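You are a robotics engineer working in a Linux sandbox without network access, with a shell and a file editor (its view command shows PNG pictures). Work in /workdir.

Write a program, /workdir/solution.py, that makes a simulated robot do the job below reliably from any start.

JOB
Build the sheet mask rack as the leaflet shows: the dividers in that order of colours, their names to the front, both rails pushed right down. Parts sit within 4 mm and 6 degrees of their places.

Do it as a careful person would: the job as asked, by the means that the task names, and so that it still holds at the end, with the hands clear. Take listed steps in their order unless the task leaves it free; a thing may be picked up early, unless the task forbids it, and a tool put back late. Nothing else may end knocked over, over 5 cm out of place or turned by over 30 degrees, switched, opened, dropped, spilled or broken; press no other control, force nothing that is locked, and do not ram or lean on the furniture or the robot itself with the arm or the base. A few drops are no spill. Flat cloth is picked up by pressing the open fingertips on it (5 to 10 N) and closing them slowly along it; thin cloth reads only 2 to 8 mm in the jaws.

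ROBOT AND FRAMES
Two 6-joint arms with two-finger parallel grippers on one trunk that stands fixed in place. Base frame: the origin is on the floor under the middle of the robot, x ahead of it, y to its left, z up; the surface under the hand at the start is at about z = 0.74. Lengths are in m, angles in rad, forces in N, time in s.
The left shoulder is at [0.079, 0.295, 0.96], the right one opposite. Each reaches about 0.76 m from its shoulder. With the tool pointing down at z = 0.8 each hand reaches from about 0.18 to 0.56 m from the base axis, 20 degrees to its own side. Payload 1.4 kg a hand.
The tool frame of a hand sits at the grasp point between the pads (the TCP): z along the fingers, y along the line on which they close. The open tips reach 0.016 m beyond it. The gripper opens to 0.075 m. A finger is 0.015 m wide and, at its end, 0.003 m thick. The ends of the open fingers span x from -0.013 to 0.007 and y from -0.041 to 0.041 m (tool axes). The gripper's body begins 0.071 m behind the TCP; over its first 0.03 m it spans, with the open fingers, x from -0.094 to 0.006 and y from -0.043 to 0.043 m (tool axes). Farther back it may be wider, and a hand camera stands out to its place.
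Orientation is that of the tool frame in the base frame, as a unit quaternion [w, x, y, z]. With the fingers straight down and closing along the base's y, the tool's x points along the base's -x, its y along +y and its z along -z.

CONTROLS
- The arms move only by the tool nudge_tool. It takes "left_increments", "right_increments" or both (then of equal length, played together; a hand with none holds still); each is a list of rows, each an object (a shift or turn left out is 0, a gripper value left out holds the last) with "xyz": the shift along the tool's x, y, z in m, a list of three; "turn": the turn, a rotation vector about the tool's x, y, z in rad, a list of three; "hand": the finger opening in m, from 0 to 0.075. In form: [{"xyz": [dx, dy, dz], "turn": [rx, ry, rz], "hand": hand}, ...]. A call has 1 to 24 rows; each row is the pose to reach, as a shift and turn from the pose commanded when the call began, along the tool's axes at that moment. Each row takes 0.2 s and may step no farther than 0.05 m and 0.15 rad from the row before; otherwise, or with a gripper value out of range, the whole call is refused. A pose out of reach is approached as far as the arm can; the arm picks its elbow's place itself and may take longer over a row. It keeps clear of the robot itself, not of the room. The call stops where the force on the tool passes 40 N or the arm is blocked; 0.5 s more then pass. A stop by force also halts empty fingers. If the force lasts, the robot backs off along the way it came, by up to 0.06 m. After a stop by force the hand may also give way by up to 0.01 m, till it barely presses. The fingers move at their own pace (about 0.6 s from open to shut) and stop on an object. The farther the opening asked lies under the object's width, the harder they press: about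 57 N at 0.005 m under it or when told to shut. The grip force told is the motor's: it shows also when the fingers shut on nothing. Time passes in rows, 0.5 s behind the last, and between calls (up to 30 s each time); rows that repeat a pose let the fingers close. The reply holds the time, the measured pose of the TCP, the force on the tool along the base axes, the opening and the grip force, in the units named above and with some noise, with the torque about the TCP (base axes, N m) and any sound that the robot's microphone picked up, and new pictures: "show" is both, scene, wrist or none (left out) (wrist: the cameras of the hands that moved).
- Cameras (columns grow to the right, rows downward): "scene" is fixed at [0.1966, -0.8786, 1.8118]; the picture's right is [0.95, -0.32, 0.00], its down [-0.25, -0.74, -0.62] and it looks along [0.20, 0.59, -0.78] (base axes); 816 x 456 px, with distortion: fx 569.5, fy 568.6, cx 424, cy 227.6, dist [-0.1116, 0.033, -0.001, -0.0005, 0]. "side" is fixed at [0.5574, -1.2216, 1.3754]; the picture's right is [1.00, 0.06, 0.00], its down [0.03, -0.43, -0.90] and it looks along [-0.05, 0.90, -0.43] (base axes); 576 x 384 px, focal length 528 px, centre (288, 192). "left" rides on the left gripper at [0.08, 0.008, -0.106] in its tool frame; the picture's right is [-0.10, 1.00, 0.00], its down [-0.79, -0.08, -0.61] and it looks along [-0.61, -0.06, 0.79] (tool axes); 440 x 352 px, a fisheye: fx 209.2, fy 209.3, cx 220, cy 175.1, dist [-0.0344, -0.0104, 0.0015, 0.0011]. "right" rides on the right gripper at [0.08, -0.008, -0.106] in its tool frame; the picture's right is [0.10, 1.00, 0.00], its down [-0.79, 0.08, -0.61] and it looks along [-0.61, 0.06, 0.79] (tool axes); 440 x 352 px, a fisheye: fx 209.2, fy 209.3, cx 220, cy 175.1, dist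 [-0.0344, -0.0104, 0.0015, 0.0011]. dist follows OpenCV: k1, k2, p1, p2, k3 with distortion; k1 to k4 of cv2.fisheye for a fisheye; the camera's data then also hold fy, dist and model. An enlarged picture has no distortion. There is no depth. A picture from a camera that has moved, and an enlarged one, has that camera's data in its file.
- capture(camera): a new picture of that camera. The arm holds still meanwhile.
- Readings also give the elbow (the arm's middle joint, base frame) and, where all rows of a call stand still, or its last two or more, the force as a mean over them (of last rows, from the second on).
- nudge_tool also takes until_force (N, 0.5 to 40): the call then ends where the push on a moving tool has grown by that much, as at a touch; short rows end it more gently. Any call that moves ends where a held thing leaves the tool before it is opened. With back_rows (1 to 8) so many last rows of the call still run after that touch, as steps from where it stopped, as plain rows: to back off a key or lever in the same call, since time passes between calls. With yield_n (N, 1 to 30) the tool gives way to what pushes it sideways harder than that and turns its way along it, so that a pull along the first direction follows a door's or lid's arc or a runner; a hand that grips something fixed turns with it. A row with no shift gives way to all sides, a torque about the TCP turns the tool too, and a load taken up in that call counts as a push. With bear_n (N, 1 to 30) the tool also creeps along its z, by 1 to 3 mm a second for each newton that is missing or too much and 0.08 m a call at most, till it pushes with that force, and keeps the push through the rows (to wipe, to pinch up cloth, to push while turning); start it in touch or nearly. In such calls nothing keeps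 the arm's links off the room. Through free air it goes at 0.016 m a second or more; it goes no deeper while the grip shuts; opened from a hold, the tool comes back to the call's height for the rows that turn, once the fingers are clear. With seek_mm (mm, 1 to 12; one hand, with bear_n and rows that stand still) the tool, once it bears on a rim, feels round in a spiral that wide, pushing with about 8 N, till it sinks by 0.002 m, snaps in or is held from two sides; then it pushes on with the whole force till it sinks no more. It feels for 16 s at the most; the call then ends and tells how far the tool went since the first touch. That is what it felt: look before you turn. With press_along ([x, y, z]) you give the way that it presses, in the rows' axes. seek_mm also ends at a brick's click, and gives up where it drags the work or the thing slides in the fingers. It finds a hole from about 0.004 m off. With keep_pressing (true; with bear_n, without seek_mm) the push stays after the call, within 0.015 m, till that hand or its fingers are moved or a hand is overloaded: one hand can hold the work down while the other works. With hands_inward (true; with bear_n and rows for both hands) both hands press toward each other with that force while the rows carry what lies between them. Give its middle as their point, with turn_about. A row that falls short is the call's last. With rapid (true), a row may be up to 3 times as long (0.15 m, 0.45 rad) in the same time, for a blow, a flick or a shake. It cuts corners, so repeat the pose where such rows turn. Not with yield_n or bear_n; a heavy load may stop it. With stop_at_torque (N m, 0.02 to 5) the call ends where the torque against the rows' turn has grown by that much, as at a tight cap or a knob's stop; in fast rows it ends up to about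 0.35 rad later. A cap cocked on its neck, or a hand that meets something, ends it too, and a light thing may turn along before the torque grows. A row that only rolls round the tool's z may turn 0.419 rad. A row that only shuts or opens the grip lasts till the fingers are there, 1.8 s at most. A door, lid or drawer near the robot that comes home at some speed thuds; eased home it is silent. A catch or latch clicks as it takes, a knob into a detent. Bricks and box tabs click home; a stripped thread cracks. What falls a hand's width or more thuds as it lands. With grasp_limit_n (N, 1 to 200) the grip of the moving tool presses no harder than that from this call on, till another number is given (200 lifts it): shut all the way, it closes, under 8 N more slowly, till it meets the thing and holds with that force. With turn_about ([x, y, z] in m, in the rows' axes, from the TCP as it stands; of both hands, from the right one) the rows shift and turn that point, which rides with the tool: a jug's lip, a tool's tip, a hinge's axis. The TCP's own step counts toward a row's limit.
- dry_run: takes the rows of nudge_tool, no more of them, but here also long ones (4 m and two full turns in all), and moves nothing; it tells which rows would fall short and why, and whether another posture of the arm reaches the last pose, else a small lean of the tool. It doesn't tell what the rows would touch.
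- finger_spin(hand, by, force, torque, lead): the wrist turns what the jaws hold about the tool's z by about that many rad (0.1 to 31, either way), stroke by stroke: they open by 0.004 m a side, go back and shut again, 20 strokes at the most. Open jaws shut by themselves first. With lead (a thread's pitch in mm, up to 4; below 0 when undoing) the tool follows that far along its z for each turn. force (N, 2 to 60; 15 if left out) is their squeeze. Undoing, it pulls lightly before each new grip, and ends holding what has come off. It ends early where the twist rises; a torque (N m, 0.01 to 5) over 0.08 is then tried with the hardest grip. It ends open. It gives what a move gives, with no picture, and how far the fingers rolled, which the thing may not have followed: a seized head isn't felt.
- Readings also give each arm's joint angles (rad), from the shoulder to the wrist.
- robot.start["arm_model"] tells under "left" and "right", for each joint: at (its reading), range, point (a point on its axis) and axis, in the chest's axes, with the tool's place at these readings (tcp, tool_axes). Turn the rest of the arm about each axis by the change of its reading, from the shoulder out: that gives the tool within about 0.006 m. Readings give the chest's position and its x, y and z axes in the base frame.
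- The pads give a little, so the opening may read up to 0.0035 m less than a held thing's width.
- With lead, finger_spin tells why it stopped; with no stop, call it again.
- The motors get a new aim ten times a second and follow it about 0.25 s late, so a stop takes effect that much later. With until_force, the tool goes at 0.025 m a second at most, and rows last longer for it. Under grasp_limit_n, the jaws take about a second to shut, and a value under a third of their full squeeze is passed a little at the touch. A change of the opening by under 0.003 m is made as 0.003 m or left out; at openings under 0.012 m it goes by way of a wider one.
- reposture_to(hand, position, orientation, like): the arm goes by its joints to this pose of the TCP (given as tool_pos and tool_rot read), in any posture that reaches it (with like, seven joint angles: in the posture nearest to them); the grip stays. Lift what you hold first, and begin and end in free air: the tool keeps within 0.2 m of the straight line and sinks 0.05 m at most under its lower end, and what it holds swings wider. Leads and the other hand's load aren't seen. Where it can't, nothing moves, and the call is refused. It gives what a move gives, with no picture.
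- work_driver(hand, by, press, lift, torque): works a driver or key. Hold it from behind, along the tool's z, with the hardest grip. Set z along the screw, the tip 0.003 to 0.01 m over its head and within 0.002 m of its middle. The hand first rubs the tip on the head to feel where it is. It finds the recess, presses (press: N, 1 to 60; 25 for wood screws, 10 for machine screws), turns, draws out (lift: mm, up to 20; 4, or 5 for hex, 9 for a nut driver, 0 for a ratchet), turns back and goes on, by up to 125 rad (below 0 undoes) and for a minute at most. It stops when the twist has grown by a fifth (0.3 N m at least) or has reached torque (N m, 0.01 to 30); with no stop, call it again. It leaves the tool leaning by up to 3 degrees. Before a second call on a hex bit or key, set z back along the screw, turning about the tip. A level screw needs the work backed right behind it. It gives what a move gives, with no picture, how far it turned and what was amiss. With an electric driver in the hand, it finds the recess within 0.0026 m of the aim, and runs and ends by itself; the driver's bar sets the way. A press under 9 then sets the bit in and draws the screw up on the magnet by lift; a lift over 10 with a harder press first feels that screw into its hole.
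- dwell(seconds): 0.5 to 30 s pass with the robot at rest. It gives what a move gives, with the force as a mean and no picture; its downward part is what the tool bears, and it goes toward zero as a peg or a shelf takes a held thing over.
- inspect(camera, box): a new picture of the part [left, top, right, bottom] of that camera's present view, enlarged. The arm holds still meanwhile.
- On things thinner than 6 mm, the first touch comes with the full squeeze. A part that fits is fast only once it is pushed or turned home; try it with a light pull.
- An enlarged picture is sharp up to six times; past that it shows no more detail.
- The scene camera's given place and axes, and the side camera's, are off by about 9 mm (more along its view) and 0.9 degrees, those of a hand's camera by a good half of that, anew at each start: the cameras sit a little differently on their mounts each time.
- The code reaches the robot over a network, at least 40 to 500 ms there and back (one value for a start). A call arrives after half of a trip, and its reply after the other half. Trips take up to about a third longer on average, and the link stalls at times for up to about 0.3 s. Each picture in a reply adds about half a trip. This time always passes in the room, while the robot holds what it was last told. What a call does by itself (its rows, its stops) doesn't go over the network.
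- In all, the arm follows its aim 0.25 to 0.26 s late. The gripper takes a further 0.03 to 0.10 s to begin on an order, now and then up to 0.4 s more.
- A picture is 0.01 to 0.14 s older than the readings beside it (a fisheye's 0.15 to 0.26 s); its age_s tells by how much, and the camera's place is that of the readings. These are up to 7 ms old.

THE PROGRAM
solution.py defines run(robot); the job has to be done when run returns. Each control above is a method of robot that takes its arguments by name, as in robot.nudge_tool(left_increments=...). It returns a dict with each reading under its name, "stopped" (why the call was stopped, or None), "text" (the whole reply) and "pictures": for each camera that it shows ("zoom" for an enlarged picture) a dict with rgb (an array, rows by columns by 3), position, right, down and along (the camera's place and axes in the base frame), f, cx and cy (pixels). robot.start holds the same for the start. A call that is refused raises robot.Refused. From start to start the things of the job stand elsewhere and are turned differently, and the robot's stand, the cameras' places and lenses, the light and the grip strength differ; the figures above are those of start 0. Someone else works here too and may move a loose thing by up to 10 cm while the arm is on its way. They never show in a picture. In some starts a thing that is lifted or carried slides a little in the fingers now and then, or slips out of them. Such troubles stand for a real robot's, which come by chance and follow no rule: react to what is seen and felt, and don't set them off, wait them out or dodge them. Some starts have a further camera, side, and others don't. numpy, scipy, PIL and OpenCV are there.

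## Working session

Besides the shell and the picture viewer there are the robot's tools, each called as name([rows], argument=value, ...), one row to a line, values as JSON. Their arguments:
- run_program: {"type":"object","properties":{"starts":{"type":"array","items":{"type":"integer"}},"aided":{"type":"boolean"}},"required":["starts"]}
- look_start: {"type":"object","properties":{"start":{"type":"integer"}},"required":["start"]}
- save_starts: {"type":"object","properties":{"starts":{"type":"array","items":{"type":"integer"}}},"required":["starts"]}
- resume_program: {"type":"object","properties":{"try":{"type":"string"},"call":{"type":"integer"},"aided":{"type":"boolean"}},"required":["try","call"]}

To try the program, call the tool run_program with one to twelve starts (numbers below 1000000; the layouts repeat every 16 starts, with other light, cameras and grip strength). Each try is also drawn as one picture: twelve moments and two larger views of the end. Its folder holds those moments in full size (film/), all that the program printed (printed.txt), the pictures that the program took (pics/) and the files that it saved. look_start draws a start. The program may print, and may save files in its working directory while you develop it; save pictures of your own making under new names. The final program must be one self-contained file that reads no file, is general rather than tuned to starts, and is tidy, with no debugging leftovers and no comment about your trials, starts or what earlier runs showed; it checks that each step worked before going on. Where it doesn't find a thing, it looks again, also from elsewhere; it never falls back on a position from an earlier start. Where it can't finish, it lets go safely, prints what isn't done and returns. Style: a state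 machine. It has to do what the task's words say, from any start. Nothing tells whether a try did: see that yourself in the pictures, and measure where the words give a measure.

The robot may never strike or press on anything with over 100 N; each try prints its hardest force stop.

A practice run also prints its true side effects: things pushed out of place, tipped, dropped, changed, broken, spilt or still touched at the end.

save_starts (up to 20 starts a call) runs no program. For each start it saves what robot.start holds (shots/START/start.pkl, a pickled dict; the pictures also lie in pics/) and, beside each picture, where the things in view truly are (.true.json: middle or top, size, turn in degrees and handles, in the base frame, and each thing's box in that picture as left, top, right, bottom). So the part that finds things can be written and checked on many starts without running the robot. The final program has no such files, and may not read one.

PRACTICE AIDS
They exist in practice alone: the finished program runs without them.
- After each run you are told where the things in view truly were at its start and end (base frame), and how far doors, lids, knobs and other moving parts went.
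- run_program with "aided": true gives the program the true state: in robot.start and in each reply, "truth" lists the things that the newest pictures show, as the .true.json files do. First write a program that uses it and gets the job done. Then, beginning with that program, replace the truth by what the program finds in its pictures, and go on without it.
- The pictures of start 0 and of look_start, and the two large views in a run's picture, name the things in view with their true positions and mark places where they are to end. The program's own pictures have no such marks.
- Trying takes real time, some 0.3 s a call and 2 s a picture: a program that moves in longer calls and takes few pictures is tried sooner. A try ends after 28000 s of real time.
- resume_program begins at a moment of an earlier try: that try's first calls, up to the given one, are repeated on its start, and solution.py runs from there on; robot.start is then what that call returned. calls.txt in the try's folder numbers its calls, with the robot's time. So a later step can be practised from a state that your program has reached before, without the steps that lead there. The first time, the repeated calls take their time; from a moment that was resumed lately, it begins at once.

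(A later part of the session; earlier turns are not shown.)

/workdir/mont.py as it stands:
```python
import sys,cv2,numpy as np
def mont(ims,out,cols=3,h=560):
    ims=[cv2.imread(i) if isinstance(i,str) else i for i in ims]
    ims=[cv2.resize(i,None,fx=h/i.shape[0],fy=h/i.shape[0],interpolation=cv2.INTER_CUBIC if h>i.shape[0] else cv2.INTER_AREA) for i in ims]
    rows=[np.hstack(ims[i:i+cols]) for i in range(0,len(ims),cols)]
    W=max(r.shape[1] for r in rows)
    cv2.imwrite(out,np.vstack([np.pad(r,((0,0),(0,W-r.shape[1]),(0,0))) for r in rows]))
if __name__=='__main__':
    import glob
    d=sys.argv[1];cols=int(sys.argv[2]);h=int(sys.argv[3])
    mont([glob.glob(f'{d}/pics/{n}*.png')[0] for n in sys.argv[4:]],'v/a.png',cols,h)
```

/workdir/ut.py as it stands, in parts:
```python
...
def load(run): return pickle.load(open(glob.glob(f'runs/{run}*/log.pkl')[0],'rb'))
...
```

View /workdir/runs/038_start102/film.png

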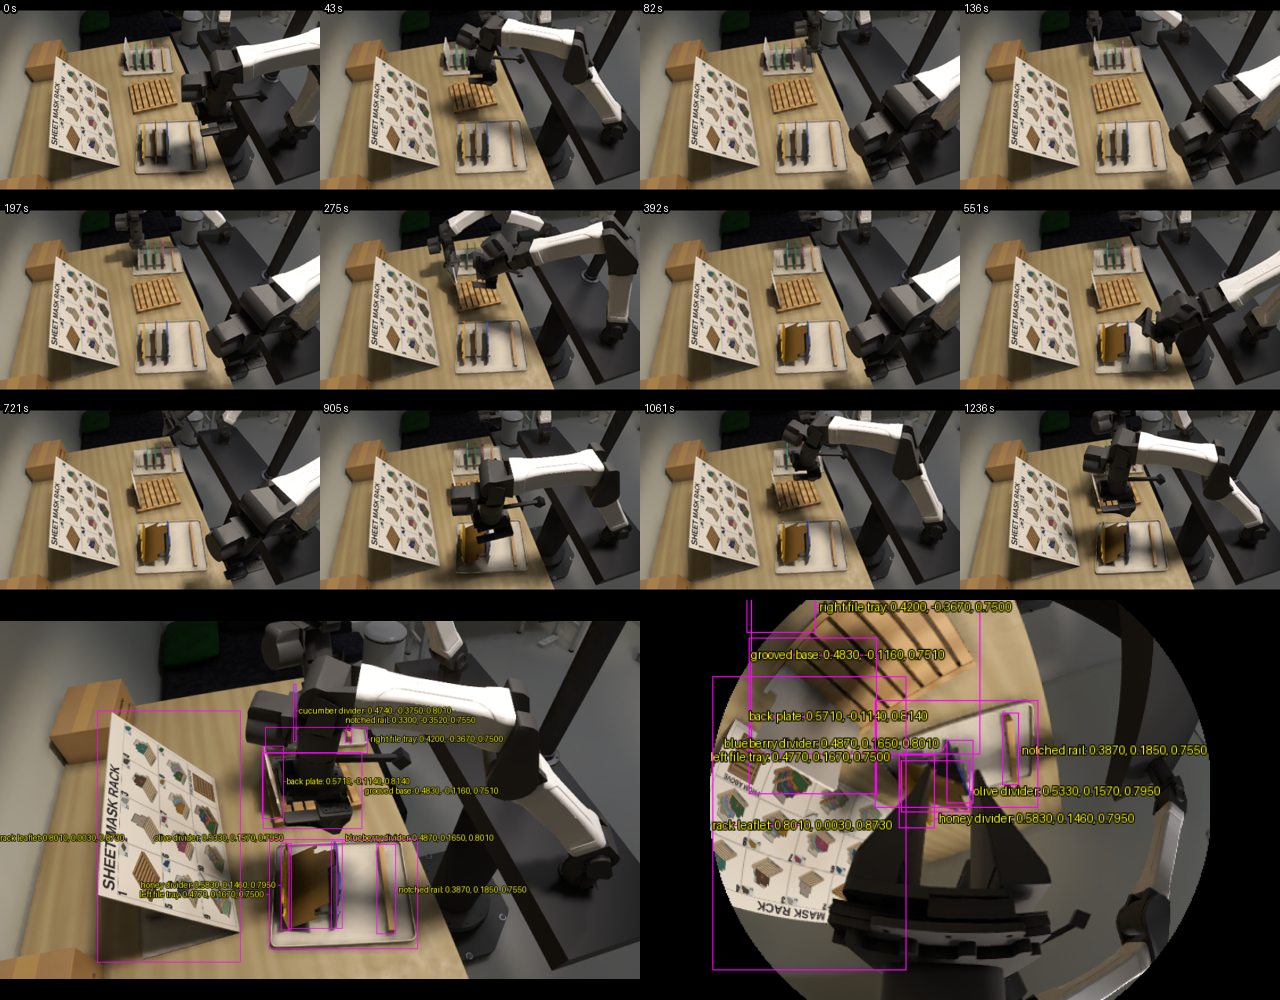

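```bash
cd /workdir; cat slips.py | head -40; cat > drops.py <<'E'
import sys,pickle,glob,numpy as np
tot=0
for d in sorted(glob.glob('/workdir/runs/0*')):
    try: L=pickle.load(open(d+'/log.pkl','rb'))
    except Exception: continue
    calls=L['calls']
    if not calls or min(calls)>1: continue
    picks=sum(1 for s in L['snaps'] if s[1]=='carry');tot+=picks
    for n,(name,kw,r) in calls.items():
        if r.get('stopped') and 'left the tool' in r['stopped']:
            side='left' if 'left_increments' in kw else 'right'
            st=[s for s in L['snaps'] if s[0]<n and not s[1].startswith('cell.')][-1]
            # last grip call
            g=max(k for k in calls if k<n and any(row.get('hand')==0 for row in calls[k][1].get(side+'_increments',[])))
            p0=np.array(calls[g][2][side+'_tool_pos']);p1=np.array(r[side+'_tool_pos'])
            print(d[-12:],n,st[1],st[3]['job']['part'],side,'since grip: calls',n-g,'t %.1f'%(r['t']-calls[g][2]['t']),'shift',((p1-p0)*1e3).round(),'w0',calls[g][2][side+'_grip_width'],r['stopped'][:18])
print(tot)
E
python3 drops.py
```

```text
"""python3 slips.py RUNGLOB.. : jumps of held things in the hand, from the truth in aided logs"""
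import sys,glob,pickle,numpy as np
from scipy.spatial.transform import Rotation as Ro
tot=0
for d in sorted(x for g in sys.argv[1:] for x in glob.glob(f'/workdir/runs/{g}*')):
    try: L=pickle.load(open(d+'/log.pkl','rb'))
    except Exception: continue
    last={};ev=[];holds=0
    for n,(nm,kw,r) in sorted(L['calls'].items()):
        if nm!='nudge_tool' or not r.get('truth'): continue
        for s in('left','right'):
            w=r[s+'_grip_width'];f=r[s+'_finger_force'];p=np.array(r[s+'_tool_pos']);q=r[s+'_tool_rot'];R=Ro.from_quat([*q[1:],q[0]])
            T=[t for t in r['truth'] if 'divider' in t['name'] or 'rail' in t['name'] or 'plate' in t['name']]
            if f>20 and .002<w<.013 and T:
                if s in last: T=[t for t in T if t['name']==last[s][0]]
                if not T: continue
                t=min(T,key=lambda t:np.linalg.norm(t['centre']-p)+3*abs(R.inv().apply(t['centre']-p)[1]));c=R.inv().apply(t['centre']-p)
                if np.linalg.norm(c)>.13: continue
                if s in last:
                    dd=c-last[s][1];dz=R.apply(dd)[2]
                    if np.linalg.norm(dd[[0,2]])>.007 and dz<0: ev.append('%d:%s %.0fmm t+%.0f z%.2f'%(n,t['name'][:5],np.linalg.norm(dd[[0,2]])*1e3,r['t']-last[s][2],p[2]))
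                    last[s]=(t['name'],c,last[s][2])
                else: last[s]=(t['name'],c,r['t']);holds+=1
            elif s in last:
                if f>20 and w<.002: ev.append('%d:%s OUT t+%.0f z%.2f'%(n,last[s][0][:5],r['t']-last[s][2],p[2]))
                del last[s]
    if holds>4: print(d.split('/')[-1],holds,'; '.join(ev))Traceback (most recent call last):
  File "/workdir/drops.py", line 6, in <module>
    calls=L['calls']
          ~^^^^^^^^^
TypeError: list indices must be integers or slices, not str
```

```bash
cd /workdir; sed -i "s/    calls=L\['calls'\]/    if not isinstance(L,dict): continue\n    calls=L['calls']/" drops.py; python3 drops.py; python3 slips.py 023 024 025 029 032 038 | cut -c1-230
```

```text
/024_start45 429 pick ('@ref', 'left rail') left since grip: calls 1 t 1.7 shift [-0.  0. 30.] w0 0.0109 stopped in row 5 (
/025_start71 467 approach ('@ref', 'right rail') right since grip: calls 2 t 4.5 shift [-34.  82.  86.] w0 0.0108 stopped in row 7 (
/025_start71 585 recover ('@ref', 'right rail') right since grip: calls 2 t 3.6 shift [-23.  20.  87.] w0 0.0219 stopped in row 5 (
/029_start84 490 pick ('@ref', 'right rail') right since grip: calls 1 t 1.6 shift [ 1. -0. 29.] w0 0.0109 stopped in row 5 (
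/029_start93 389 approach ('@ref', 'right rail') right since grip: calls 2 t 4.1 shift [16. 17. 83.] w0 0.0108 stopped in row 6 (
/032_start96 413 pick ('@ref', 'right rail') right since grip: calls 1 t 1.5 shift [ 0.  1. 29.] w0 0.011 stopped in row 5 (
/032_start99 96 approach ('@ref', 'back plate') right since grip: calls 19 t 51.1 shift [-108.  129.  105.] w0 0.0032 stopped in row 13 
038_start102 184 hand_over ('@ref', 'olive divider') left since grip: calls 2 t 5.3 shift [-11. -29. 113.] w0 0.0032 stopped in row 6 (
038_start103 449 hand_over ('@ref', 'left rail') left since grip: calls 2 t 8.8 shift [56. 89. 98.] w0 0.0109 stopped in row 20 
038_start106 415 pick ('@ref', 'right rail') right since grip: calls 1 t 1.6 shift [ 0.  1. 29.] w0 0.011 stopped in row 5 (
038_start111 501 put_back ('@ref', 'left rail') left since grip: calls 2 t 5.5 shift [  3.  43. 104.] w0 0.0115 stopped in row 6 (
038_start111 608 pick ('@ref', 'right rail') right since grip: calls 1 t 1.6 shift [-1.  0. 29.] w0 0.0109 stopped in row 5 (
038_start111 657 approach ('@ref', 'right rail') right since grip: calls 2 t 4.5 shift [19. 34. 68.] w0 0.0109 stopped in row 5 (
829
023_start27 11 
023_start29 5 51:back  12mm t+7 z0.94
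023_start30 12 
023_start32 11 115:olive 14mm t+8 z1.05; 209:blueb 9mm t+15 z0.91; 273:honey 9mm t+15 z0.96; 343:notch 11mm t+15 z0.89
023_start38 11 155:olive 7mm t+8 z1.03; 247:blueb 10mm t+16 z0.89; 344:honey 7mm t+14 z0.92
023_start44 11 357:notch 14mm t+6 z0.88
024_start29 10 44:back  13mm t+7 z0.93; 211:pomeg 17mm t+15 z0.87
024_start37 11 91:olive 11mm t+8 z0.99; 180:blueb 13mm t+15 z1.00; 261:honey 7mm t+14 z0.99
024_start45 11 42:back  15mm t+8 z0.93; 77:olive 58mm t+10 z0.99; 214:pomeg 19mm t+16 z0.87; 301:aloe  11mm t+56 z0.98; 329:aloe  8mm t+137 z0.98; 352:aloe  11mm t+211 z0.98; 376:aloe  11mm t+284 z0.99; 429:notch OUT t+2 z0.80; 51
024_start49 13 110:olive 26mm t+2 z0.82; 124:olive 9mm t+8 z0.87; 293:honey 9mm t+15 z0.89; 365:aloe  11mm t+17 z0.94
024_start50 13 192:olive 13mm t+9 z0.85; 307:blueb 8mm t+7 z0.86; 391:honey 14mm t+9 z0.85
024_start63 13 
024_start67 10 85:back  27mm t+2 z0.86; 124:olive 14mm t+15 z0.99; 215:blueb 15mm t+13 z0.90; 291:honey 8mm t+18 z0.87
024_start68 13 
024_start71 14 130:olive 11mm t+8 z1.03; 144:olive 9mm t+8 z0.87; 163:olive 10mm t+43 z0.98; 182:olive 9mm t+95 z0.92; 228:olive 8mm t+14 z1.05; 342:blueb 12mm t+2 z0.81; 345:blueb 17mm t+15 z1.04; 388:pomeg 23mm t+2 z0.84; 391:po
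024_start72 12 
024_start73 13 79:back  15mm t+2 z0.88; 207:blueb 17mm t+2 z0.82
024_start74 11 278:pomeg 10mm t+8 z0.87
025_start71 12 230:blueb 18mm t+15 z1.04; 346:honey 7mm t+14 z0.93; 394:aloe  8mm t+15 z0.90; 467:notch OUT t+4 z0.86
029_start79 13 288:pomeg 7mm t+7 z0.90
029_start80 11 125:olive 28mm t+2 z0.83; 126:olive 14mm t+7 z1.05; 220:blueb 10mm t+13 z0.91; 260:pomeg 17mm t+2 z0.83; 295:honey 8mm t+15 z0.95
029_start81 11 57:back  8mm t+8 z0.93; 283:honey 9mm t+14 z0.91; 314:aloe  12mm t+16 z0.89
029_start82 11 187:olive 12mm t+7 z0.87; 258:blueb 7mm t+7 z0.89
029_start83 10 116:olive 14mm t+16 z0.99; 200:blueb 13mm t+15 z0.93; 270:honey 8mm t+15 z0.96
029_start84 14 490:notch OUT t+2 z0.80
029_start86 12 243:blueb 17mm t+2 z0.82; 336:honey 7mm t+14 z0.92
029_start87 12 148:olive 12mm t+7 z1.03; 233:blueb 17mm t+14 z1.04; 351:honey 7mm t+14 z0.93
029_start88 12 276:pomeg 7mm t+7 z0.90
029_start91 11 
029_start93 11 64:back  14mm t+7 z0.93; 151:cucum 12mm t+15 z0.97; 222:pomeg 18mm t+17 z0.89; 389:notch OUT t+4 z0.86; 432:notch 7mm t+7 z0.90
032_start60 12 72:back  13mm t+2 z0.87; 235:blueb 27mm t+2 z0.82; 423:notch 14mm t+7 z0.88
032_start77 10 220:pomeg 19mm t+17 z0.90; 389:notch 8mm t+7 z0.89
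032_start8 12 213:cucum 8mm t+7 z0.92; 292:pomeg 7mm t+14 z0.90
032_start85 11 204:olive 12mm t+7 z1.00; 289:blueb 12mm t+14 z1.00; 375:honey 10mm t+14 z0.96
032_start89 12 
032_start90 12 279:pomeg 10mm t+15 z0.89
032_start94 13 
032_start95 12 269:pomeg 7mm t+15 z0.89
032_start96 12 126:olive 14mm t+8 z1.05; 217:blueb 9mm t+15 z0.91; 288:honey 9mm t+14 z0.94; 413:notch OUT t+2 z0.80
032_start97 11 56:back  10mm t+8 z0.91; 281:honey 9mm t+14 z0.91; 316:aloe  11mm t+17 z0.94
032_start98 11 236:blueb 7mm t+7 z0.89
038_start100 15 
038_start101 12 106:olive 11mm t+8 z1.00; 191:blueb 15mm t+14 z1.02; 281:honey 8mm t+14 z0.98; 362:notch 7mm t+13 z0.96
038_start103 12 80:back  14mm t+2 z0.86; 168:olive 10mm t+8 z1.03; 250:blueb 16mm t+16 z1.04; 350:honey 8mm t+17 z0.94; 449:notch OUT t+9 z0.88
038_start104 13 283:pomeg 7mm t+7 z0.89
038_start105 12 
038_start106 14 66:back  9mm t+8 z0.92; 100:olive 18mm t+2 z0.83; 203:blueb 8mm t+14 z1.03; 252:pomeg 13mm t+15 z0.89; 415:notch OUT t+2 z0.80; 463:notch 10mm t+8 z0.93
038_start107 12 173:blueb 28mm t+2 z0.81
038_start108 12 
038_start109 8 73:back  14mm t+8 z0.93; 216:pomeg 19mm t+18 z0.89
038_start110 12 
038_start111 18 78:back  28mm t+2 z0.87; 118:back  11mm t+99 z1.05; 211:olive 27mm t+2 z0.83; 212:olive 9mm t+8 z0.99; 352:pomeg 8mm t+14 z0.89; 501:notch OUT t+6 z0.87; 608:notch OUT t+2 z0.81; 657:notch OUT t+4 z0.85; 711:notch 
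```

```bash
cd /workdir; sed -n '/PLAN back/,/PLAN olive/p' runs/038_start103/trace.txt | cut -c1-200; sed -n '/PLAN back/,/PLAN olive/p' runs/038_start111/trace.txt | cut -c1-200; python3 rp.py 038_start103 86; cp v/a.png v/b.png; python3 rp.py 038_start111 96; python3 -c "
import cv2,numpy as np
cv2.imwrite('v/a.png',np.vstack([cv2.imread('v/b.png'),cv2.imread('v/a.png')]))"
```

```text
 52 t99 cpu45 PLAN back plate  
 52 t99 cpu47 DRAW_NEARER back plate right {'base': 17}
      56 look ok base 1.4/0.0 Rhand 2.3/1.2 [r 551 0.96] off [   4.5  -253.22   -3.     -0.33    2.4    15.19]
      58 look ok base 0.2/0.1 Rhand 0.3/0.2 [r 506 0.97] off [   4.99 -252.8    -3.     -0.33    2.4    15.32]
      60 look ok base 0.4/0.0 Rhand 0.6/0.2 [r 406 0.98] off [   4.49 -252.89   -3.     -0.33    2.4    15.29]
      68 look ok base 2.3/0.1 Rhand 0.6/0.1 [r 493 0.96] off [  18.23 -255.33   -3.     -0.33    2.4    15.18]
 68 t131 cpu48 PLAN back plate right 
 68 t131 cpu49 PICK back plate right y+0 z96 h-1 l-15
      71 look ok Rtray 3.1/0.3 Rhand 5.2/1.3 [r 628 0.84]
      73 look ok Rtray 1.8/0.1 Rhand 1.8/0.5 [r 620 0.94]
      75 look ok Rtray 0.7/0.0 Rhand 1.2/0.4 [r 475 0.97]
 80 t161 cpu53 CARRY back plate right y+1 z96 h-1 l-15
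 80 t161 cpu53 APPROACH back plate right y+1 z96 h-1 l-15
 84 t179 cpu56 ALIGN back plate right y+1 z96 h-1 l-15
      86 look FAIL load 0.0/0.0 [l 245 0.29] (129 0.25) [r 463 0.24] (31 0.34) off [-192.52    0.7    77.59    0.38   -0.21   -0.28]
      88 look FAIL load 0.0/0.0 [l 245 0.28] (129 0.25) [r 463 0.24] (31 0.32) off [-192.52    0.7    77.59    0.38   -0.21   -0.28]
align: the base is not where it was
 88 t179 cpu61 RECOVER back plate right y+1 z96 h-1 l-15
 91 t200 cpu61 SURVEY back plate right y+1 z96 h-1 l-15
      94 look ok base 1.3/0.3 Lhand 1.7/0.9 load 0.0/0.0 [l 601 0.92] (0 0.00) off [-237.11 -202.8   141.75   11.33  -12.57  -90.93]
      96 look ok Ltray 5.0/0.3 Lhand 7.9/1.2 load 0.0/0.0 [l 422 0.97] (0 0.00)
      97 take_stock - Lhand 0.3/0.1 load 0.0/0.0 [l 425 0.96] (0 0.00)
 98 t220 cpu63 CARRY back plate right y+1 z96 h-1 l-15
 98 t220 cpu63 APPROACH back plate right y+1 z96 h-1 l-15
101 t235 cpu65 ALIGN back plate right y+1 z96 h-1 l-15
      103 look ok base 0.7/0.2 Rhand 1.9/1.2 Lhand 12.6/1.2 load 11.2/0.2 [l 216 0.89] (129 0.92) [r 444 0.98] (29 0.91) off [-189.41    2.72   66.71    0.25   -0.97   -0.21]
      107 look ok base 0.8/0.1 Rhand 1.0/0.2 Lhand 0.4/0.2 load 0.7/0.3 [l 213 0.92] (148 0.93) [r 505 0.93] (29 0.92) off [-168.58   -1.99   23.24   -3.91   -0.06    0.39]
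      110 look ok base 0.7/0.1 Rhand 0.5/0.1 Lhand 1.3/0.2 load 0.3/0.0 [l 212 0.87] (147 0.93) [r 492 0.95] (29 0.92) off [-167.36   -2.68   24.59   -3.91   -0.21   -0.14]
      113 look ok base 0.9/0.1 Rhand 0.4/0.1 Lhand 0.8/0.1 load 0.1/0.0 [l 215 0.89] (147 0.94) [r 496 0.94] (29 0.92) off [-167.97   -3.21   24.61   -4.01   -0.03    0.05]
113 t251 cpu70 INSERT back plate right y-1 z106 h-1 l-15
      116 look ok base 0.1/0.1 Rhand 1.0/0.2 Lhand 1.0/0.3 load 1.0/0.5 [l 223 0.88] (108 0.82) [r 513 0.94] (29 0.91) off [-168.89   -0.36    0.35    0.1     0.37   -0.04]
116 t259 cpu71 RELEASE back plate right y-1 z107 h-1 l-16
118 t266 cpu71 VERIFY back plate right 
      121 look ok base 0.9/0.0 Rhand 1.1/0.4 Lhand 0.6/0.1 [l 357 0.85] [r 642 0.93] off [-168.32   -0.44    0.     -0.     -0.4    -0.08]
121 t267 cpu73 NEXT_PART back plate right 
121 t267 cpu73 PLAN back plate right 
121 t267 cpu73 PICK back plate right y-15 z96 h+1 l-45
      125 look ok base 0.3/0.0 Rhand 2.5/0.1 [r 551 0.92] off [-168.16   -0.21   -0.      0.     -0.2    -0.1 ]
      127 look ok base 1.7/0.2 Rhand 0.8/0.3 [r 515 0.91] off [-168.08   -0.55   -0.      0.     -0.08   -0.08]
      129 look ok base 0.6/0.0 Rhand 1.0/0.4 [r 438 0.95] off [-168.25    0.07   -0.      0.     -0.24   -0.23]
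133 t302 cpu76 CARRY back plate right y-15 z96 h+1 l-45
133 t302 cpu76 APPROACH back plate right y-15 z96 h+1 l-45
135 t311 cpu78 ALIGN back plate right y-15 z96 h+1 l-45
      137 look ok base 2.9/0.2 Rhand 3.3/0.9 Lhand 4.5/0.7 load 2.0/0.3 [l 302 0.98] (74 0.92) [r 301 0.98] (37 0.95) off [-20.94  -1.24  76.29  -0.23   0.66   0.36]
      141 look ok base 2.3/0.2 Rhand 1.5/0.4 Lhand 3.3/0.3 load 0.7/0.2 [l 256 0.97] (79 0.92) [r 398 0.98] (37 0.94) off [-2.84  4.71 21.2   4.13  0.43  0.38]
      145 look ok base 0.1/0.1 Rhand 0.3/0.0 Lhand 0.7/0.2 load 0.5/0.3 [l 265 0.95] (79 0.90) [r 383 0.99] (37 0.93) off [ 0.61  3.45 25.1   4.48 -0.27  0.01]
145 t324 cpu81 INSERT back plate right y-13 z96 h+1 l-45
      148 look ok base 1.0/0.2 Rhand 1.0/0.1 Lhand 1.6/0.3 load 0.9/0.3 [l 248 0.96] (56 0.91) [r 449 0.99] (37 0.94) off [-0.69 -0.09  1.26  0.49 -0.31  0.15]
148 t331 cpu82 RELEASE back plate right y-13 z95 h+1 l-45
152 t342 cpu82 VERIFY back plate right 
      155 look ok base 0.7/0.1 Rhand 1.2/0.3 Lhand 0.8/0.2 [l 317 0.95] [r 604 0.90] off [-0.48 -0.58  0.03  0.    3.98  0.07]
155 t344 cpu83 NEXT_PART back plate right 
155 t344 cpu83 PLAN olive divider right 
 52 t78 cpu45 PLAN back plate  
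 52 t78 cpu47 DRAW_NEARER back plate right {'right tray': 40}
      55 look ok Rtray 2.9/0.2 Rhand 5.2/0.9 [r 228 0.95]
      57 look ok Rtray 1.6/0.1 Rhand 1.0/0.3 [r 197 0.97]
      59 look ok Rtray 0.5/0.0 Rhand 1.6/0.3 [r 165 0.95]
      66 look ok Rtray 2.1/0.0 Rhand 3.7/2.9 [r 199 0.94]
 66 t105 cpu50 PLAN back plate right 
 66 t105 cpu51 PICK back plate right y+0 z96 h-1 l-15
      69 look ok Rtray 3.4/0.4 Rhand 7.5/0.9 [r 543 0.93]
      71 look ok Rtray 3.4/0.2 Rhand 2.2/0.4 [r 561 0.97]
      73 look ok Rtray 1.3/0.0 Rhand 0.4/0.2 [r 458 0.95]
 78 t133 cpu56 CARRY back plate right y-1 z97 h-1 l-15
 78 t133 cpu56 APPROACH back plate right y-1 z97 h-1 l-15
 82 t151 cpu60 ALIGN back plate right y-1 z97 h-1 l-15
      84 look ok base 1.1/0.0 Rhand 4.4/0.5 Lhand 26.4/2.2 load 13.5/0.4 [l 259 0.72] (137 0.84) [r 467 0.98] (27 0.63) off [-189.28   14.03   69.95    0.59   -0.76   -0.36]
      88 look ok base 2.8/0.1 Rhand 5.0/0.5 Lhand 1.2/0.4 load 9.2/6.1 [l 263 0.77] (136 0.87) [r 467 0.97] (29 0.75) off [-175.89   -2.72   35.76   -0.72    1.13    0.23]
      92 look ok base 0.6/0.1 Rhand 4.1/0.6 Lhand 1.2/0.1 load 11.5/7.3 [l 264 0.77] (132 0.90) [r 461 0.95] (28 0.77) off [-174.8    -6.19   36.28   -0.37    1.79    0.69]
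      96 look FAIL load 0.0/0.0 [l 259 0.70] (132 0.33) [r 441 0.41] (28 0.79) off [-172.89  -16.92   35.03   -7.19    1.17    0.62]
      98 look FAIL load 0.0/0.0 [l 259 0.70] (132 0.31) [r 441 0.41] (28 0.77) off [-172.89  -16.92   35.03   -7.19    1.17    0.62]
align: the base is not where it was
 98 t169 cpu67 RECOVER back plate right y-9 z104 h-1 l-29
recover: the right arm was stopped: fell behind
100 t180 cpu68 RECOVER back plate right y-9 z104 h-1 l-29
104 t189 cpu68 SURVEY back plate right y-9 z104 h-1 l-29
      107 look ok base 2.1/0.1 Lhand 3.2/0.7 load 0.0/0.0 [l 633 0.97] (0 0.00) off [-159.29 -209.79  146.35   25.27  -19.18  -77.82]
      109 look ok Ltray 2.8/0.5 Lhand 2.8/1.3 load 0.0/0.0 [l 460 0.98] (0 0.00)
      110 take_stock - Lhand 0.2/0.0 load 0.0/0.0 [l 427 0.96] (0 0.00)
111 t208 cpu70 CARRY back plate right y-9 z104 h-1 l-29
111 t208 cpu70 APPROACH back plate right y-9 z104 h-1 l-29
115 t221 cpu72 ALIGN back plate right y-9 z104 h-1 l-29
      117 look ok base 1.3/0.2 Rhand 8.8/0.9 Lhand 19.3/1.1 load 19.3/1.6 [l 265 0.93] (143 0.90) [r 445 0.98] (27 0.92) off [-191.56   -7.17   51.84   -0.33   -1.48   -0.43]
117 t221 cpu74 CARRY back plate right y-1 z121 h-1 l-28
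117 t221 cpu74 PUT_BACK back plate right y-1 z121 h-1 l-28
      121 look ok Rtray 1.6/0.2 Rhand 2.5/0.3 load 3.4/2.3 [r 466 0.96] (28 0.89)
      123 look ok Rtray 1.7/0.3 Rhand 1.9/0.3 load 0.8/0.5 [r 497 0.95] (28 0.89)
128 t250 cpu78 NEXT_PART back plate right 
128 t250 cpu78 PLAN back plate right 
128 t250 cpu78 PICK back plate right y+0 z106 h-1 l-15
      131 look ok Rtray 2.7/0.4 Rhand 2.4/0.4 [r 584 0.94]
      133 look ok Rtray 0.5/0.1 Rhand 1.2/0.3 [r 581 0.94]
      135 look ok Rtray 0.5/0.1 Rhand 1.0/0.2 [r 520 0.95]
140 t275 cpu83 CARRY back plate right y-0 z108 h-1 l-15
140 t275 cpu83 APPROACH back plate right y-0 z108 h-1 l-15
144 t291 cpu87 ALIGN back plate right y-0 z108 h-1 l-15
      146 look ok base 0.7/0.0 Rhand 2.4/0.6 Lhand 6.9/0.4 load 1.5/0.3 [l 243 0.93] (127 0.95) [r 455 0.99] (30 0.94) off [-188.25    0.41   77.24   -0.06   -1.22    0.2 ]
      150 look ok base 0.1/0.0 Rhand 1.3/0.2 Lhand 1.6/0.3 load 0.4/0.2 [l 212 0.89] (145 0.95) [r 517 0.94] (30 0.93) off [-167.54   -2.07   25.71   -3.86    0.     -0.31]
      154 look ok base 1.3/0.1 Rhand 1.3/0.2 Lhand 1.0/0.1 load 1.0/0.3 [l 214 0.92] (143 0.95) [r 509 0.97] (30 0.94) off [-167.26   -3.35   23.78   -3.93   -0.02    0.21]
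154 t302 cpu90 INSERT back plate right y-1 z106 h-1 l-15
      157 look ok base 1.3/0.3 Rhand 1.4/0.1 Lhand 2.2/0.4 load 1.0/0.5 [l 221 0.90] (106 0.87) [r 537 0.95] (30 0.92) off [-168.38   -0.31    0.64   -0.39   -0.51    0.11]
157 t308 cpu91 RELEASE back plate right y-1 z106 h-1 l-16
159 t314 cpu91 VERIFY back plate right 
      162 look ok base 0.3/0.1 Rhand 2.3/0.6 Lhand 1.1/0.1 [l 352 0.90] [r 648 0.94] off [-168.11    0.38   -0.     -0.     -0.54    0.  ]
162 t315 cpu92 NEXT_PART back plate right 
162 t315 cpu92 PLAN back plate right 
162 t315 cpu93 PICK back plate right y-30 z96 h+1 l-45
      166 look ok base 5.6/0.9 Rhand 5.1/2.1 [r 534 0.95] off [-167.9     0.29    0.      0.     -0.11   -0.09]
      168 look ok base 2.8/0.3 Rhand 1.5/0.2 [r 543 0.95] off [-168.01    0.58   -0.      0.     -0.13   -0.1 ]
      170 look ok base 0.3/0.0 Rhand 1.4/0.2 [r 467 0.96] off [-167.93    0.19    0.      0.     -0.07   -0.02]
174 t344 cpu96 CARRY back plate right y-30 z96 h+1 l-45
174 t344 cpu96 APPROACH back plate right y-30 z96 h+1 l-45
176 t352 cpu98 ALIGN back plate right y-30 z96 h+1 l-45
      178 look ok base 3.0/0.4 Rhand 1.8/0.4 Lhand 7.6/0.3 load 1.8/0.6 [l 366 0.97] (114 0.93) [r 316 0.98] (42 0.91) off [-22.26   2.89  75.86  -0.29   0.29   0.17]
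      182 look ok base 0.4/0.1 Rhand 0.3/0.2 Lhand 1.4/0.3 load 0.7/0.1 [l 344 0.99] (102 0.95) [r 416 0.97] (42 0.94) off [-2.13  2.96 24.12  4.24  0.11  0.14]
      185 look ok base 0.7/0.0 Rhand 0.8/0.3 Lhand 0.6/0.1 load 0.7/0.3 [l 348 0.98] (101 0.92) [r 406 0.99] (43 0.94) off [-0.12  3.12 25.14  4.2   0.21 -0.52]
      189 look ok base 0.5/0.1 Rhand 0.7/0.2 Lhand 0.4/0.1 load 0.1/0.0 [l 349 0.98] (101 0.93) [r 407 0.99] (43 0.93) off [ 0.01  2.4  24.53  3.93 -0.02 -0.15]
189 t367 cpu103 INSERT back plate right y-29 z97 h+1 l-45
      192 look ok base 0.3/0.1 Rhand 0.9/0.2 Lhand 1.2/0.3 load 0.3/0.2 [l 341 0.96] (75 0.94) [r 478 0.98] (42 0.94) off [-0.06  0.4   0.49  0.46  0.02  0.2 ]
192 t373 cpu104 RELEASE back plate right y-30 z97 h+1 l-45
196 t381 cpu104 VERIFY back plate right 
      199 look ok base 0.7/0.0 Rhand 1.1/0.1 Lhand 0.7/0.1 [l 412 0.98] [r 593 0.97] off [-0.42 -0.59  0.03  0.    3.93  0.09]
199 t382 cpu105 NEXT_PART back plate right 
199 t382 cpu105 PLAN olive divider right 
86 cell.look False
96 cell.look False
```

View /workdir/v/a.png

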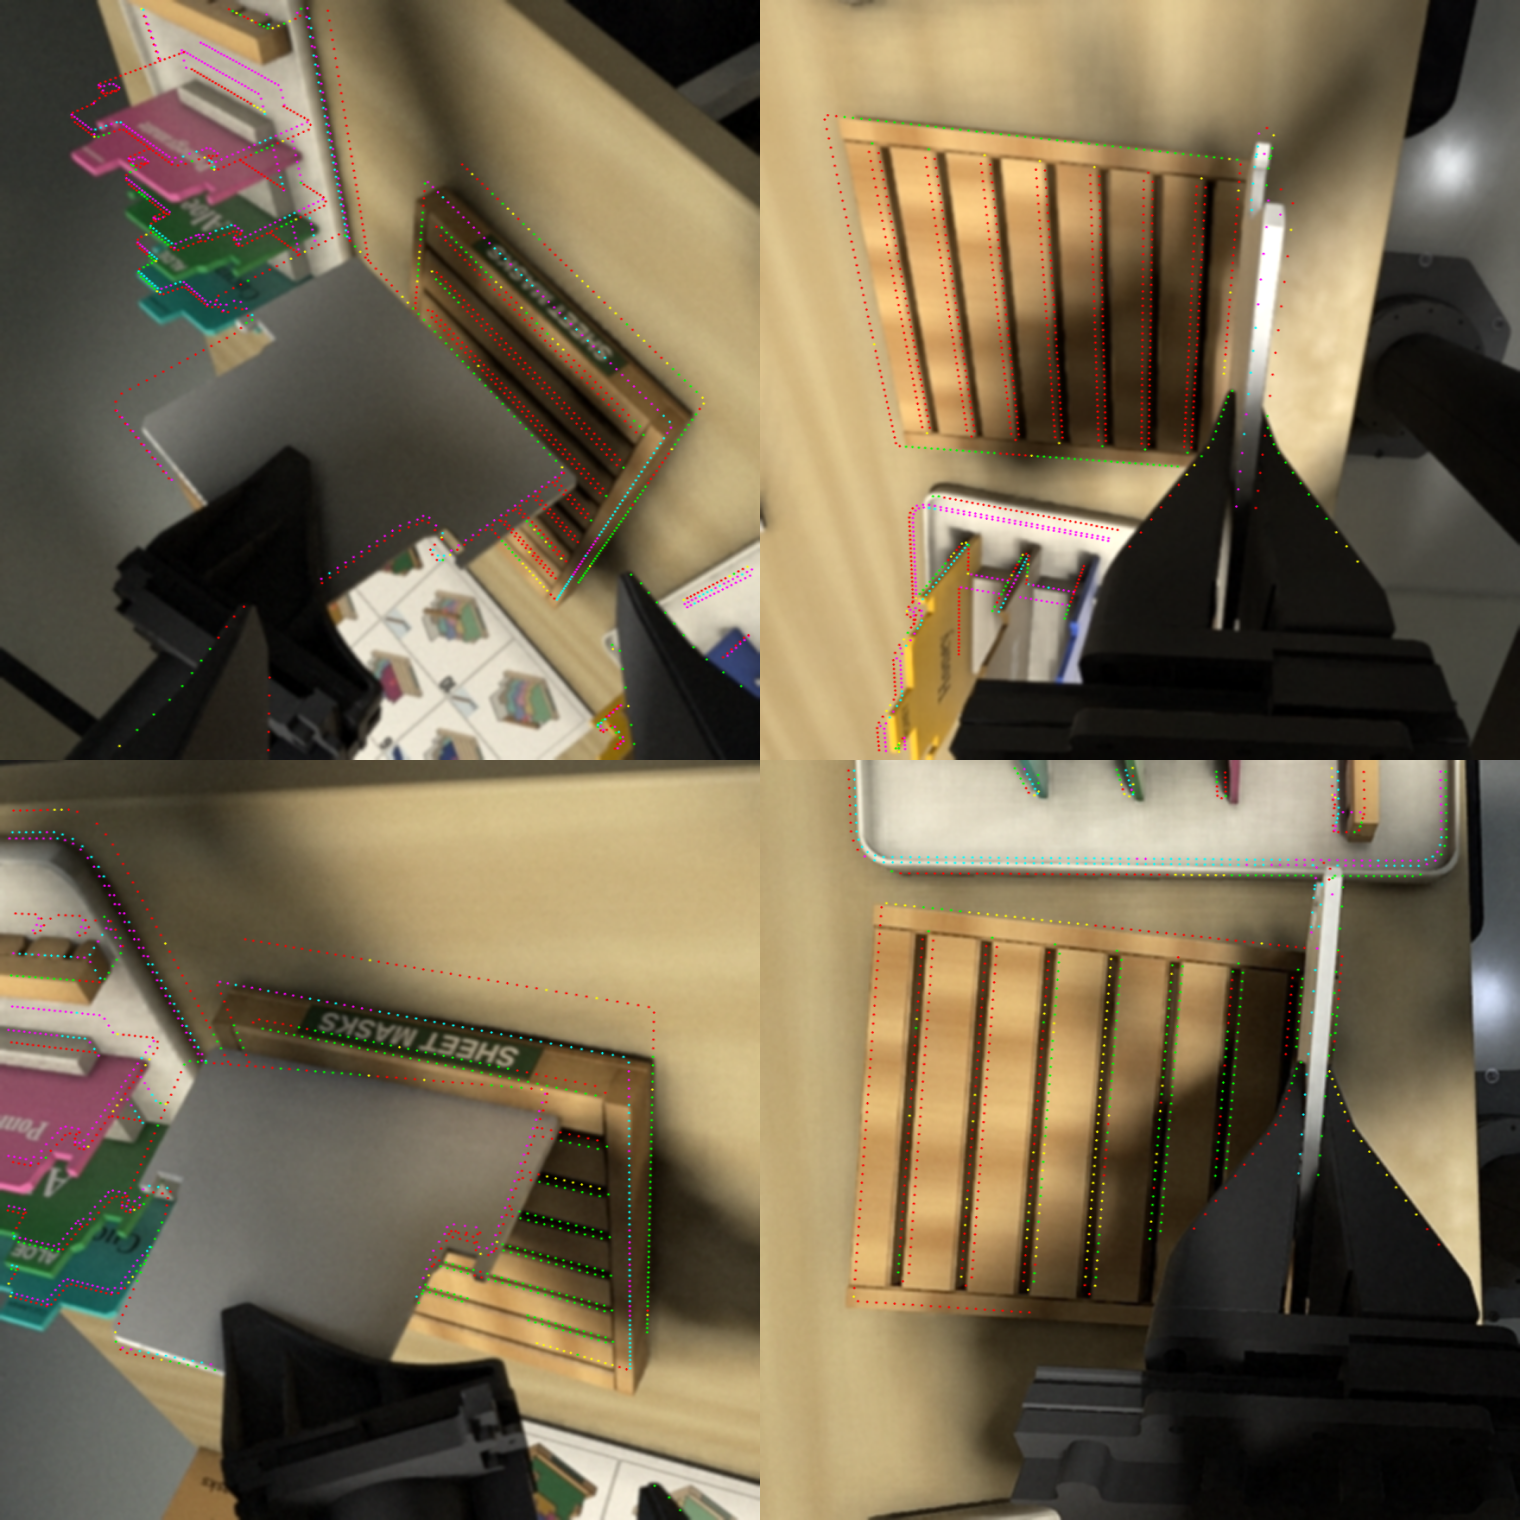

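```bash
cd /workdir; sed -n '/VERIFY aloe/,$p' runs/038_start108/trace.txt | cut -c1-215 | head -64
```

```text
394 t847 cpu209 VERIFY aloe divider right 
      397 look ok base 0.8/0.1 Rhand 2.2/0.3 Lhand 1.0/0.2 [l 419 0.92] [r 729 0.94] off [ 0.07  0.48 -0.   -0.    3.71 -0.  ]
397 t848 cpu212 NEXT_PART aloe divider right 
397 t848 cpu212 RETRIEVE left rail right 
397 t848 cpu213 PICK left rail left y+53 z26 h-1 l-40
      401 look ok Lhand 3.9/0.2 [l 72 0.97]
      403 look ok Lhand 0.3/0.1 [l 69 0.97]
      405 look ok Lhand 0.4/0.3 [l 103 0.98]
   call 407 STOP stopped in row 4 (left hand): the force on the tool changed by as much as was as  
pick: the left arm was stopped: stopped in row 4 (left hand): the force on the tool changed by as much as was asked; the commanded pose now lies on the row's line, as far along as the tool got
407 t870 cpu214 RECOVER left rail left 
412 t886 cpu214 SURVEY left rail left 
      415 look ok base 1.4/0.0 Rhand 3.0/0.6 [r 774 0.93] off [218.91  55.04 -57.95  -1.2    1.44 -95.62] sway 5.4 5.2 5.2 5.1 5.1 5.1 5.1
      417 look ok Rtray 1.0/0.1 Rhand 2.2/0.9 [r 359 0.96]
      418 take_stock - Rhand 0.3/0.0 [r 324 0.97]
      423 look ok base 2.3/0.3 Lhand 2.4/0.1 [l 731 0.95] off [221.28  54.4  -57.95  -1.2    1.45 -95.93] sway 4.9 5.0 5.0 5.0 5.1 5.2 5.1
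      425 look ok Ltray 1.7/0.5 Lhand 2.1/0.9 [l 318 0.97]
      426 take_stock - Lhand 0.2/0.1 [l 288 0.97]
427 t924 cpu222 NEXT_PART left rail left 
427 t924 cpu222 RETRIEVE left rail left 
427 t924 cpu223 PICK left rail left y+76 z29 h-1 l-20
      430 look ok Lhand 1.5/0.5 [l 70 0.97]
      432 look ok Lhand 0.7/0.1 [l 49 0.96]
      434 look ok Lhand 0.5/0.1 [l 55 0.96]
439 t946 cpu224 CARRY left rail left y+78 z29 h-1 l-20
439 t946 cpu224 APPROACH left rail left y+78 z29 h-1 l-20
445 t974 cpu229 ALIGN left rail left y+78 z29 h-1 l-20
      447 look ok base 0.7/0.0 Rhand 2.6/1.0 Lhand 1.7/0.4 load 9.0/1.3 [r 505 0.93] (87 0.96) [l 408 0.93] (57 0.91) off [25.75 -4.69 57.    0.71 12.35  0.25] sway 3.8 4.0 4.9 4.8 4.8 4.7 4.5
      451 look ok base 1.9/0.1 Rhand 2.4/0.4 Lhand 0.5/0.2 load 0.9/0.8 [r 498 0.93] (73 0.90) [l 395 0.90] (57 0.96) off [ 1.52 -4.53 26.55 -0.05 13.28 -0.12] sway 3.5 2.4 4.9 4.8 4.8 4.7 4.7
      455 look ok base 0.3/0.2 Rhand 0.3/0.3 Lhand 0.8/0.1 load 0.1/0.3 [r 498 0.94] (76 0.94) [l 404 0.90] (57 0.96) off [ 3.51 -4.06 24.81  0.13 13.79  0.24] sway 3.7 2.3 5.0 4.9 4.9 4.8 4.7
455 t994 cpu246 INSERT left rail left y+81 z20 h-1 l-21
   call 456 STOP stopped in row 13 (left hand): the force on the tool changed by as much as was a  
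      458 look ok base 0.3/0.0 Rhand 0.1/0.1 Lhand 0.6/0.2 load 0.1/0.4 [r 496 0.93] (69 0.88) [l 396 0.89] (57 0.96) off [ 1.85 -7.51 19.37 -1.87 13.    1.08] sway 3.6 2.6 4.8 4.8 4.8 4.7 4.7
459 t1010 cpu250 ALIGN left rail left y+81 z21 h-1 l-20
      461 look ok base 1.6/0.0 Rhand 1.5/0.1 Lhand 0.4/0.2 load 0.3/0.2 [r 502 0.93] (70 0.89) [l 392 0.89] (57 0.96) off [ 1.89 -1.42 20.35  0.63 13.91  0.02] sway 3.8 2.4 4.9 4.8 4.8 4.7 4.7
      465 look ok base 0.1/0.1 Rhand 0.2/0.1 Lhand 0.8/0.1 load 0.2/0.3 [r 505 0.93] (77 0.90) [l 394 0.91] (57 0.94) off [ 3.63 -5.81 27.83 -0.02 13.88  0.13] sway 3.8 2.4 4.9 4.9 4.8 4.8 4.7
      469 look ok base 0.4/0.0 Rhand 0.5/0.1 Lhand 0.7/0.1 load 0.1/0.2 [r 504 0.93] (78 0.90) [l 379 0.90] (57 0.96) off [ 4.39 -5.62 24.65  0.06 13.61  0.18] sway 3.7 2.3 4.9 4.8 4.8 4.7 4.6
      473 look ok base 0.4/0.0 Rhand 0.4/0.0 Lhand 0.7/0.1 load 0.3/0.2 [r 502 0.93] (72 0.92) [l 389 0.91] (57 0.95) off [ 1.2  -5.43 25.29 -0.11 14.57 -0.25] sway 3.5 2.7 4.9 4.8 4.8 4.7 4.6
      477 look ok base 0.3/0.2 Rhand 0.3/0.2 Lhand 0.6/0.0 load 0.2/0.2 [r 509 0.93] (82 0.91) [l 372 0.90] (57 0.94) off [ 4.77 -4.78 24.7   0.39 13.8   0.19] sway 3.7 2.2 4.9 4.8 4.8 4.7 4.7
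      481 look ok base 0.6/0.2 Rhand 0.8/0.2 Lhand 0.8/0.1 load 0.1/0.1 [r 506 0.94] (79 0.91) [l 392 0.89] (57 0.96) off [ 4.11 -6.42 26.39 -0.35 13.96  0.27] sway 3.7 2.6 4.9 4.8 4.8 4.8 4.7
482 t1063 cpu279 INSERT left rail left y+81 z20 h-1 l-21
   call 483 STOP stopped in row 16 (left hand): the force on the tool changed by as much as was a  
      485 look ok base 1.4/0.1 Rhand 1.7/0.1 Lhand 0.5/0.2 load 0.2/0.3 [r 488 0.93] (74 0.94) [l 394 0.93] (57 0.96) off [ 3.28 -7.11 22.23 -3.47 12.67  0.87] sway 3.6 2.2 4.9 4.9 4.9 4.9 4.7
486 t1074 cpu284 ALIGN left rail left y+81 z21 h-1 l-20
      488 look ok base 1.6/0.0 Rhand 1.3/0.1 Lhand 0.7/0.2 load 0.4/0.3 [r 501 0.93] (70 0.88) [l 396 0.89] (57 0.97) off [ 1.89 -1.46 20.29  0.57 14.13  0.05] sway 3.8 2.5 4.9 4.8 4.8 4.7 4.7
      492 look ok base 0.6/0.1 Rhand 0.6/0.1 Lhand 0.7/0.0 load 0.1/0.1 [r 506 0.93] (79 0.90) [l 397 0.90] (57 0.95) off [ 3.7  -3.05 24.61  0.35 13.85  0.04] sway 3.8 2.3 4.9 4.8 4.8 4.7 4.7
492 t1084 cpu296 INSERT left rail left y+81 z20 h-1 l-21
      495 look ok base 0.9/0.0 Rhand 1.2/0.1 Lhand 2.8/0.3 load 0.3/0.2 [r 493 0.93] (72 0.91) [l 395 0.94] (57 0.97) off [ 1.4  -7.57 22.59 -3.82 13.91  0.72] sway 3.5 2.2 4.9 4.9 4.9 4.8 4.8
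496 t1102 cpu301 ALIGN left rail left y+81 z21 h-1 l-20
      498 look ok base 1.7/0.2 Rhand 1.9/0.2 Lhand 1.9/0.2 load 0.2/0.4 [r 496 0.93] (57 0.89) [l 355 0.89] (57 0.97) off [-1.11 -4.9  15.83  1.29 15.33 -0.11] sway 3.7 2.5 4.8 4.8 4.8 4.7 2.2
      502 look ok base 1.6/0.2 Rhand 2.8/0.5 Lhand 1.1/0.9 load 0.3/0.5 [r 501 0.93] (74 0.91) [l 364 0.87] (57 0.94) off [ 3.31 -0.94 20.97  1.62 13.12 -0.19] sway 0.2 1.8 5.1 5.2 4.0 0.9 -2.1
      506 look ok base 1.2/0.3 Rhand 1.7/0.3 Lhand 0.9/0.1 load 0.3/0.5 [r 504 0.93] (84 0.91) [l 403 0.88] (56 0.95) off [ 4.69 -2.37 26.45 -0.54 13.47  0.31] sway 0.4 2.1 5.1 5.1 3.9 0.8 -2.2
      510 look ok base 1.8/0.2 Rhand 1.8/0.2 Lhand 0.7/0.1 load 0.3/0.6 [r 498 0.93] (79 0.90) [l 416 0.88] (54 0.96) off [ 1.35 -1.07 28.52 -0.11 13.53 -0.08] sway 0.3 2.2 5.2 5.1 4.0 0.9 -2.3
      514 look ok base 1.5/0.0 Rhand 1.5/0.0 Lhand 0.3/0.1 load 0.2/0.3 [r 500 0.93] (80 0.86) [l 400 0.89] (54 0.96) off [ 1.98 -0.05 25.35  0.2  14.1  -0.16] sway 0.3 2.0 5.0 5.1 3.9 0.8 -2.3
      518 look ok base 0.2/0.0 Rhand 0.2/0.0 Lhand 0.6/0.0 load 0.1/0.1 [r 500 0.93] (82 0.89) [l 393 0.88] (54 0.96) off [ 3.8  -1.84 24.41  0.12 13.96 -0.09] sway 0.3 2.1 5.1 5.1 3.9 0.8 -2.3
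518 t1154 cpu337 INSERT left rail left y+81 z20 h-1 l-21
      521 look ok base 1.9/0.1 Rhand 2.6/0.1 Lhand 4.1/0.5 load 0.4/0.3 [r 491 0.93] (73 0.91) [l 444 0.96] (54 0.96) off [ 2.41 -8.96 23.23 -4.23 13.28  1.03] sway 0.3 1.8 5.1 5.1 4.0 2.8 5.0
insert: the left rail does not go in
522 t1175 cpu345 RECOVER left rail left y+81 z21 h-1 l-21
526 t1190 cpu346 SURVEY left rail left y+81 z21 h-1 l-21
      528 look ok base 3.7/0.2 Rhand 4.7/0.4 load 0.0/0.0 [r 826 0.91] (0 0.00) off [490.54  98.56 134.53   8.41  29.58 164.31] sway -2.0 0.6 0.4 0.3 3.9 0.3 -3.6
      530 look ok Rtray 0.5/0.1 Rhand 2.0/0.8 load 0.0/0.0 [r 356 0.96] (0 0.00)
      531 take_stock - Rhand 0.4/0.1 load 0.0/0.0 [r 324 0.97] (0 0.00)
532 t1206 cpu350 CARRY left rail left y+81 z21 h-1 l-21
```

```bash
cd /workdir; sed -n '/VERIFY aloe/,$p' runs/038_start103/trace.txt | grep -v "take_stock\|Rtray\|look ok base.*Rhand [^L]*$" | cut -c1-175 | head -60
```

```text
402 t968 cpu207 VERIFY aloe divider right 
      405 look ok base 0.1/0.1 Rhand 1.8/0.5 Lhand 1.0/0.2 [l 487 0.87] [r 742 0.92] off [-0.12 -0.66  0.01  0.    3.49  0.  ]
405 t970 cpu210 NEXT_PART aloe divider right 
405 t970 cpu210 RETRIEVE left rail right 
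405 t970 cpu211 PICK left rail left y+53 z26 h-1 l-40
      409 look ok Lhand 5.7/0.4 [l 73 0.97]
      411 look ok Lhand 0.4/0.1 [l 68 0.96]
      413 look ok Lhand 0.8/0.1 [l 71 0.97]
   call 415 STOP stopped in row 3 (left hand): the force on the tool changed by as much as was as  
pick: the left arm was stopped: stopped in row 3 (left hand): the force on the tool changed by as much as was asked; the commanded pose now lies on the row's line, as far alon
415 t994 cpu212 RECOVER left rail left 
420 t1010 cpu212 SURVEY left rail left 
      431 look ok base 0.7/0.2 Lhand 0.6/0.1 [l 689 0.93] off [213.17 138.37 -61.    -1.22   1.59 -98.27] sway 4.5 4.5 4.6 4.6 4.7 4.6 4.5
      433 look ok Ltray 2.1/0.4 Lhand 2.0/0.3 [l 387 0.96]
435 t1055 cpu221 NEXT_PART left rail left 
435 t1055 cpu221 RETRIEVE left rail left 
435 t1055 cpu222 PICK left rail left y-76 z29 h+1 l-20
      439 look ok Lhand 3.1/0.6 [l 46 0.95]
      441 look ok Lhand 1.2/0.3 [l 46 0.95]
      443 look ok Lhand 0.1/0.3 [l 52 0.95]
448 t1083 cpu223 CARRY left rail left y-77 z32 h+1 l-20
448 t1083 cpu223 HAND_OVER left rail left y-77 z32 h+1 l-20
   call 449 STOP stopped in row 20 (left hand): the held thing left the tool; the commanded pose   
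hand_over: the left rail has slipped out
449 t1090 cpu224 RECOVER left rail left y-77 z32 h+1 l-20
451 t1096 cpu224 SURVEY left rail left y-77 z32 h+1 l-20
      461 look ok base 0.9/0.1 Lhand 0.9/0.1 [l 698 0.93] sway 4.4 4.8 4.7 4.6 4.7 4.6 4.5
      463 look ok Ltray 1.2/0.2 Lhand 1.0/0.2 [l 347 0.93]
      477 find_loose ok at [350.99 132.38 739.15] up [ 0.13 -0.06  0.99] [l 78 0.97]
478 t1157 cpu242 NEXT_PART left rail left 
478 t1157 cpu242 RETRIEVE left rail left 
478 t1157 cpu243 PICK left rail left y-19 z30 h-1 l+20
      481 look ok Lhand 12.9/2.5 [l 72 0.78]
      483 look ok Lhand 0.9/0.3 [l 73 0.81]
      485 look ok Lhand 2.2/0.7 [l 68 0.75]
   call 487 STOP stopped in row 4 (left hand): the force on the tool changed by as much as was as  
pick: the left arm was stopped: stopped in row 4 (left hand): the force on the tool changed by as much as was asked; the commanded pose now lies on the row's line, as far alon
487 t1176 cpu244 RECOVER left rail left 
489 t1183 cpu244 SURVEY left rail left 
      499 look ok base 0.7/0.0 Lhand 0.8/0.2 [l 704 0.93] off [ 215.37  118.95  -57.04  -19.7    -3.83 -174.59] sway 4.2 4.8 4.6 4.6 4.8 4.6 4.6
      501 look ok Ltray 1.1/0.1 Lhand 1.6/0.3 [l 325 0.93]
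503 t1225 cpu252 NEXT_PART left rail left 
503 t1225 cpu252 RETRIEVE left rail left 
503 t1225 cpu253 PICK left rail left y+76 z29 h-1 l-20
      506 look ok Lhand 4.1/0.2 [l 45 0.96]
      508 look ok Lhand 0.2/0.0 [l 46 0.96]
      510 look ok Lhand 0.1/0.0 [l 53 0.96]
pick: the fingers missed the left rail
514 t1248 cpu254 RECOVER left rail left 
517 t1257 cpu254 SURVEY left rail left 
   call 524    thud, thud
      527 look ok base 1.0/0.0 Lhand 0.8/0.1 [l 703 0.93] sway 4.2 4.7 4.7 4.7 4.8 4.6 4.6
      529 look ok Ltray 3.2/0.2 Lhand 3.1/0.2 [l 341 0.95]
      547 find_loose FAIL at [357.73 119.87 734.01] up [0.22 0.02 0.98] [l 4 0.00]
548 t1325 cpu277 NEXT_PART left rail left 
548 t1325 cpu277 SEARCH left rail left 
      550 look ok Ltray 0.6/0.0 Lhand 0.7/0.3 [l 343 0.92]
      567 find_loose FAIL at [357.85 119.33 734.01] up [0.22 0.02 0.98] [l 60 0.08]
      572 find_loose ok at [ 406.97 -465.79  744.  ] up [0. 0. 1.] [r 120 0.97]
572 t1364 cpu294 NEXT_PART left rail left 
```

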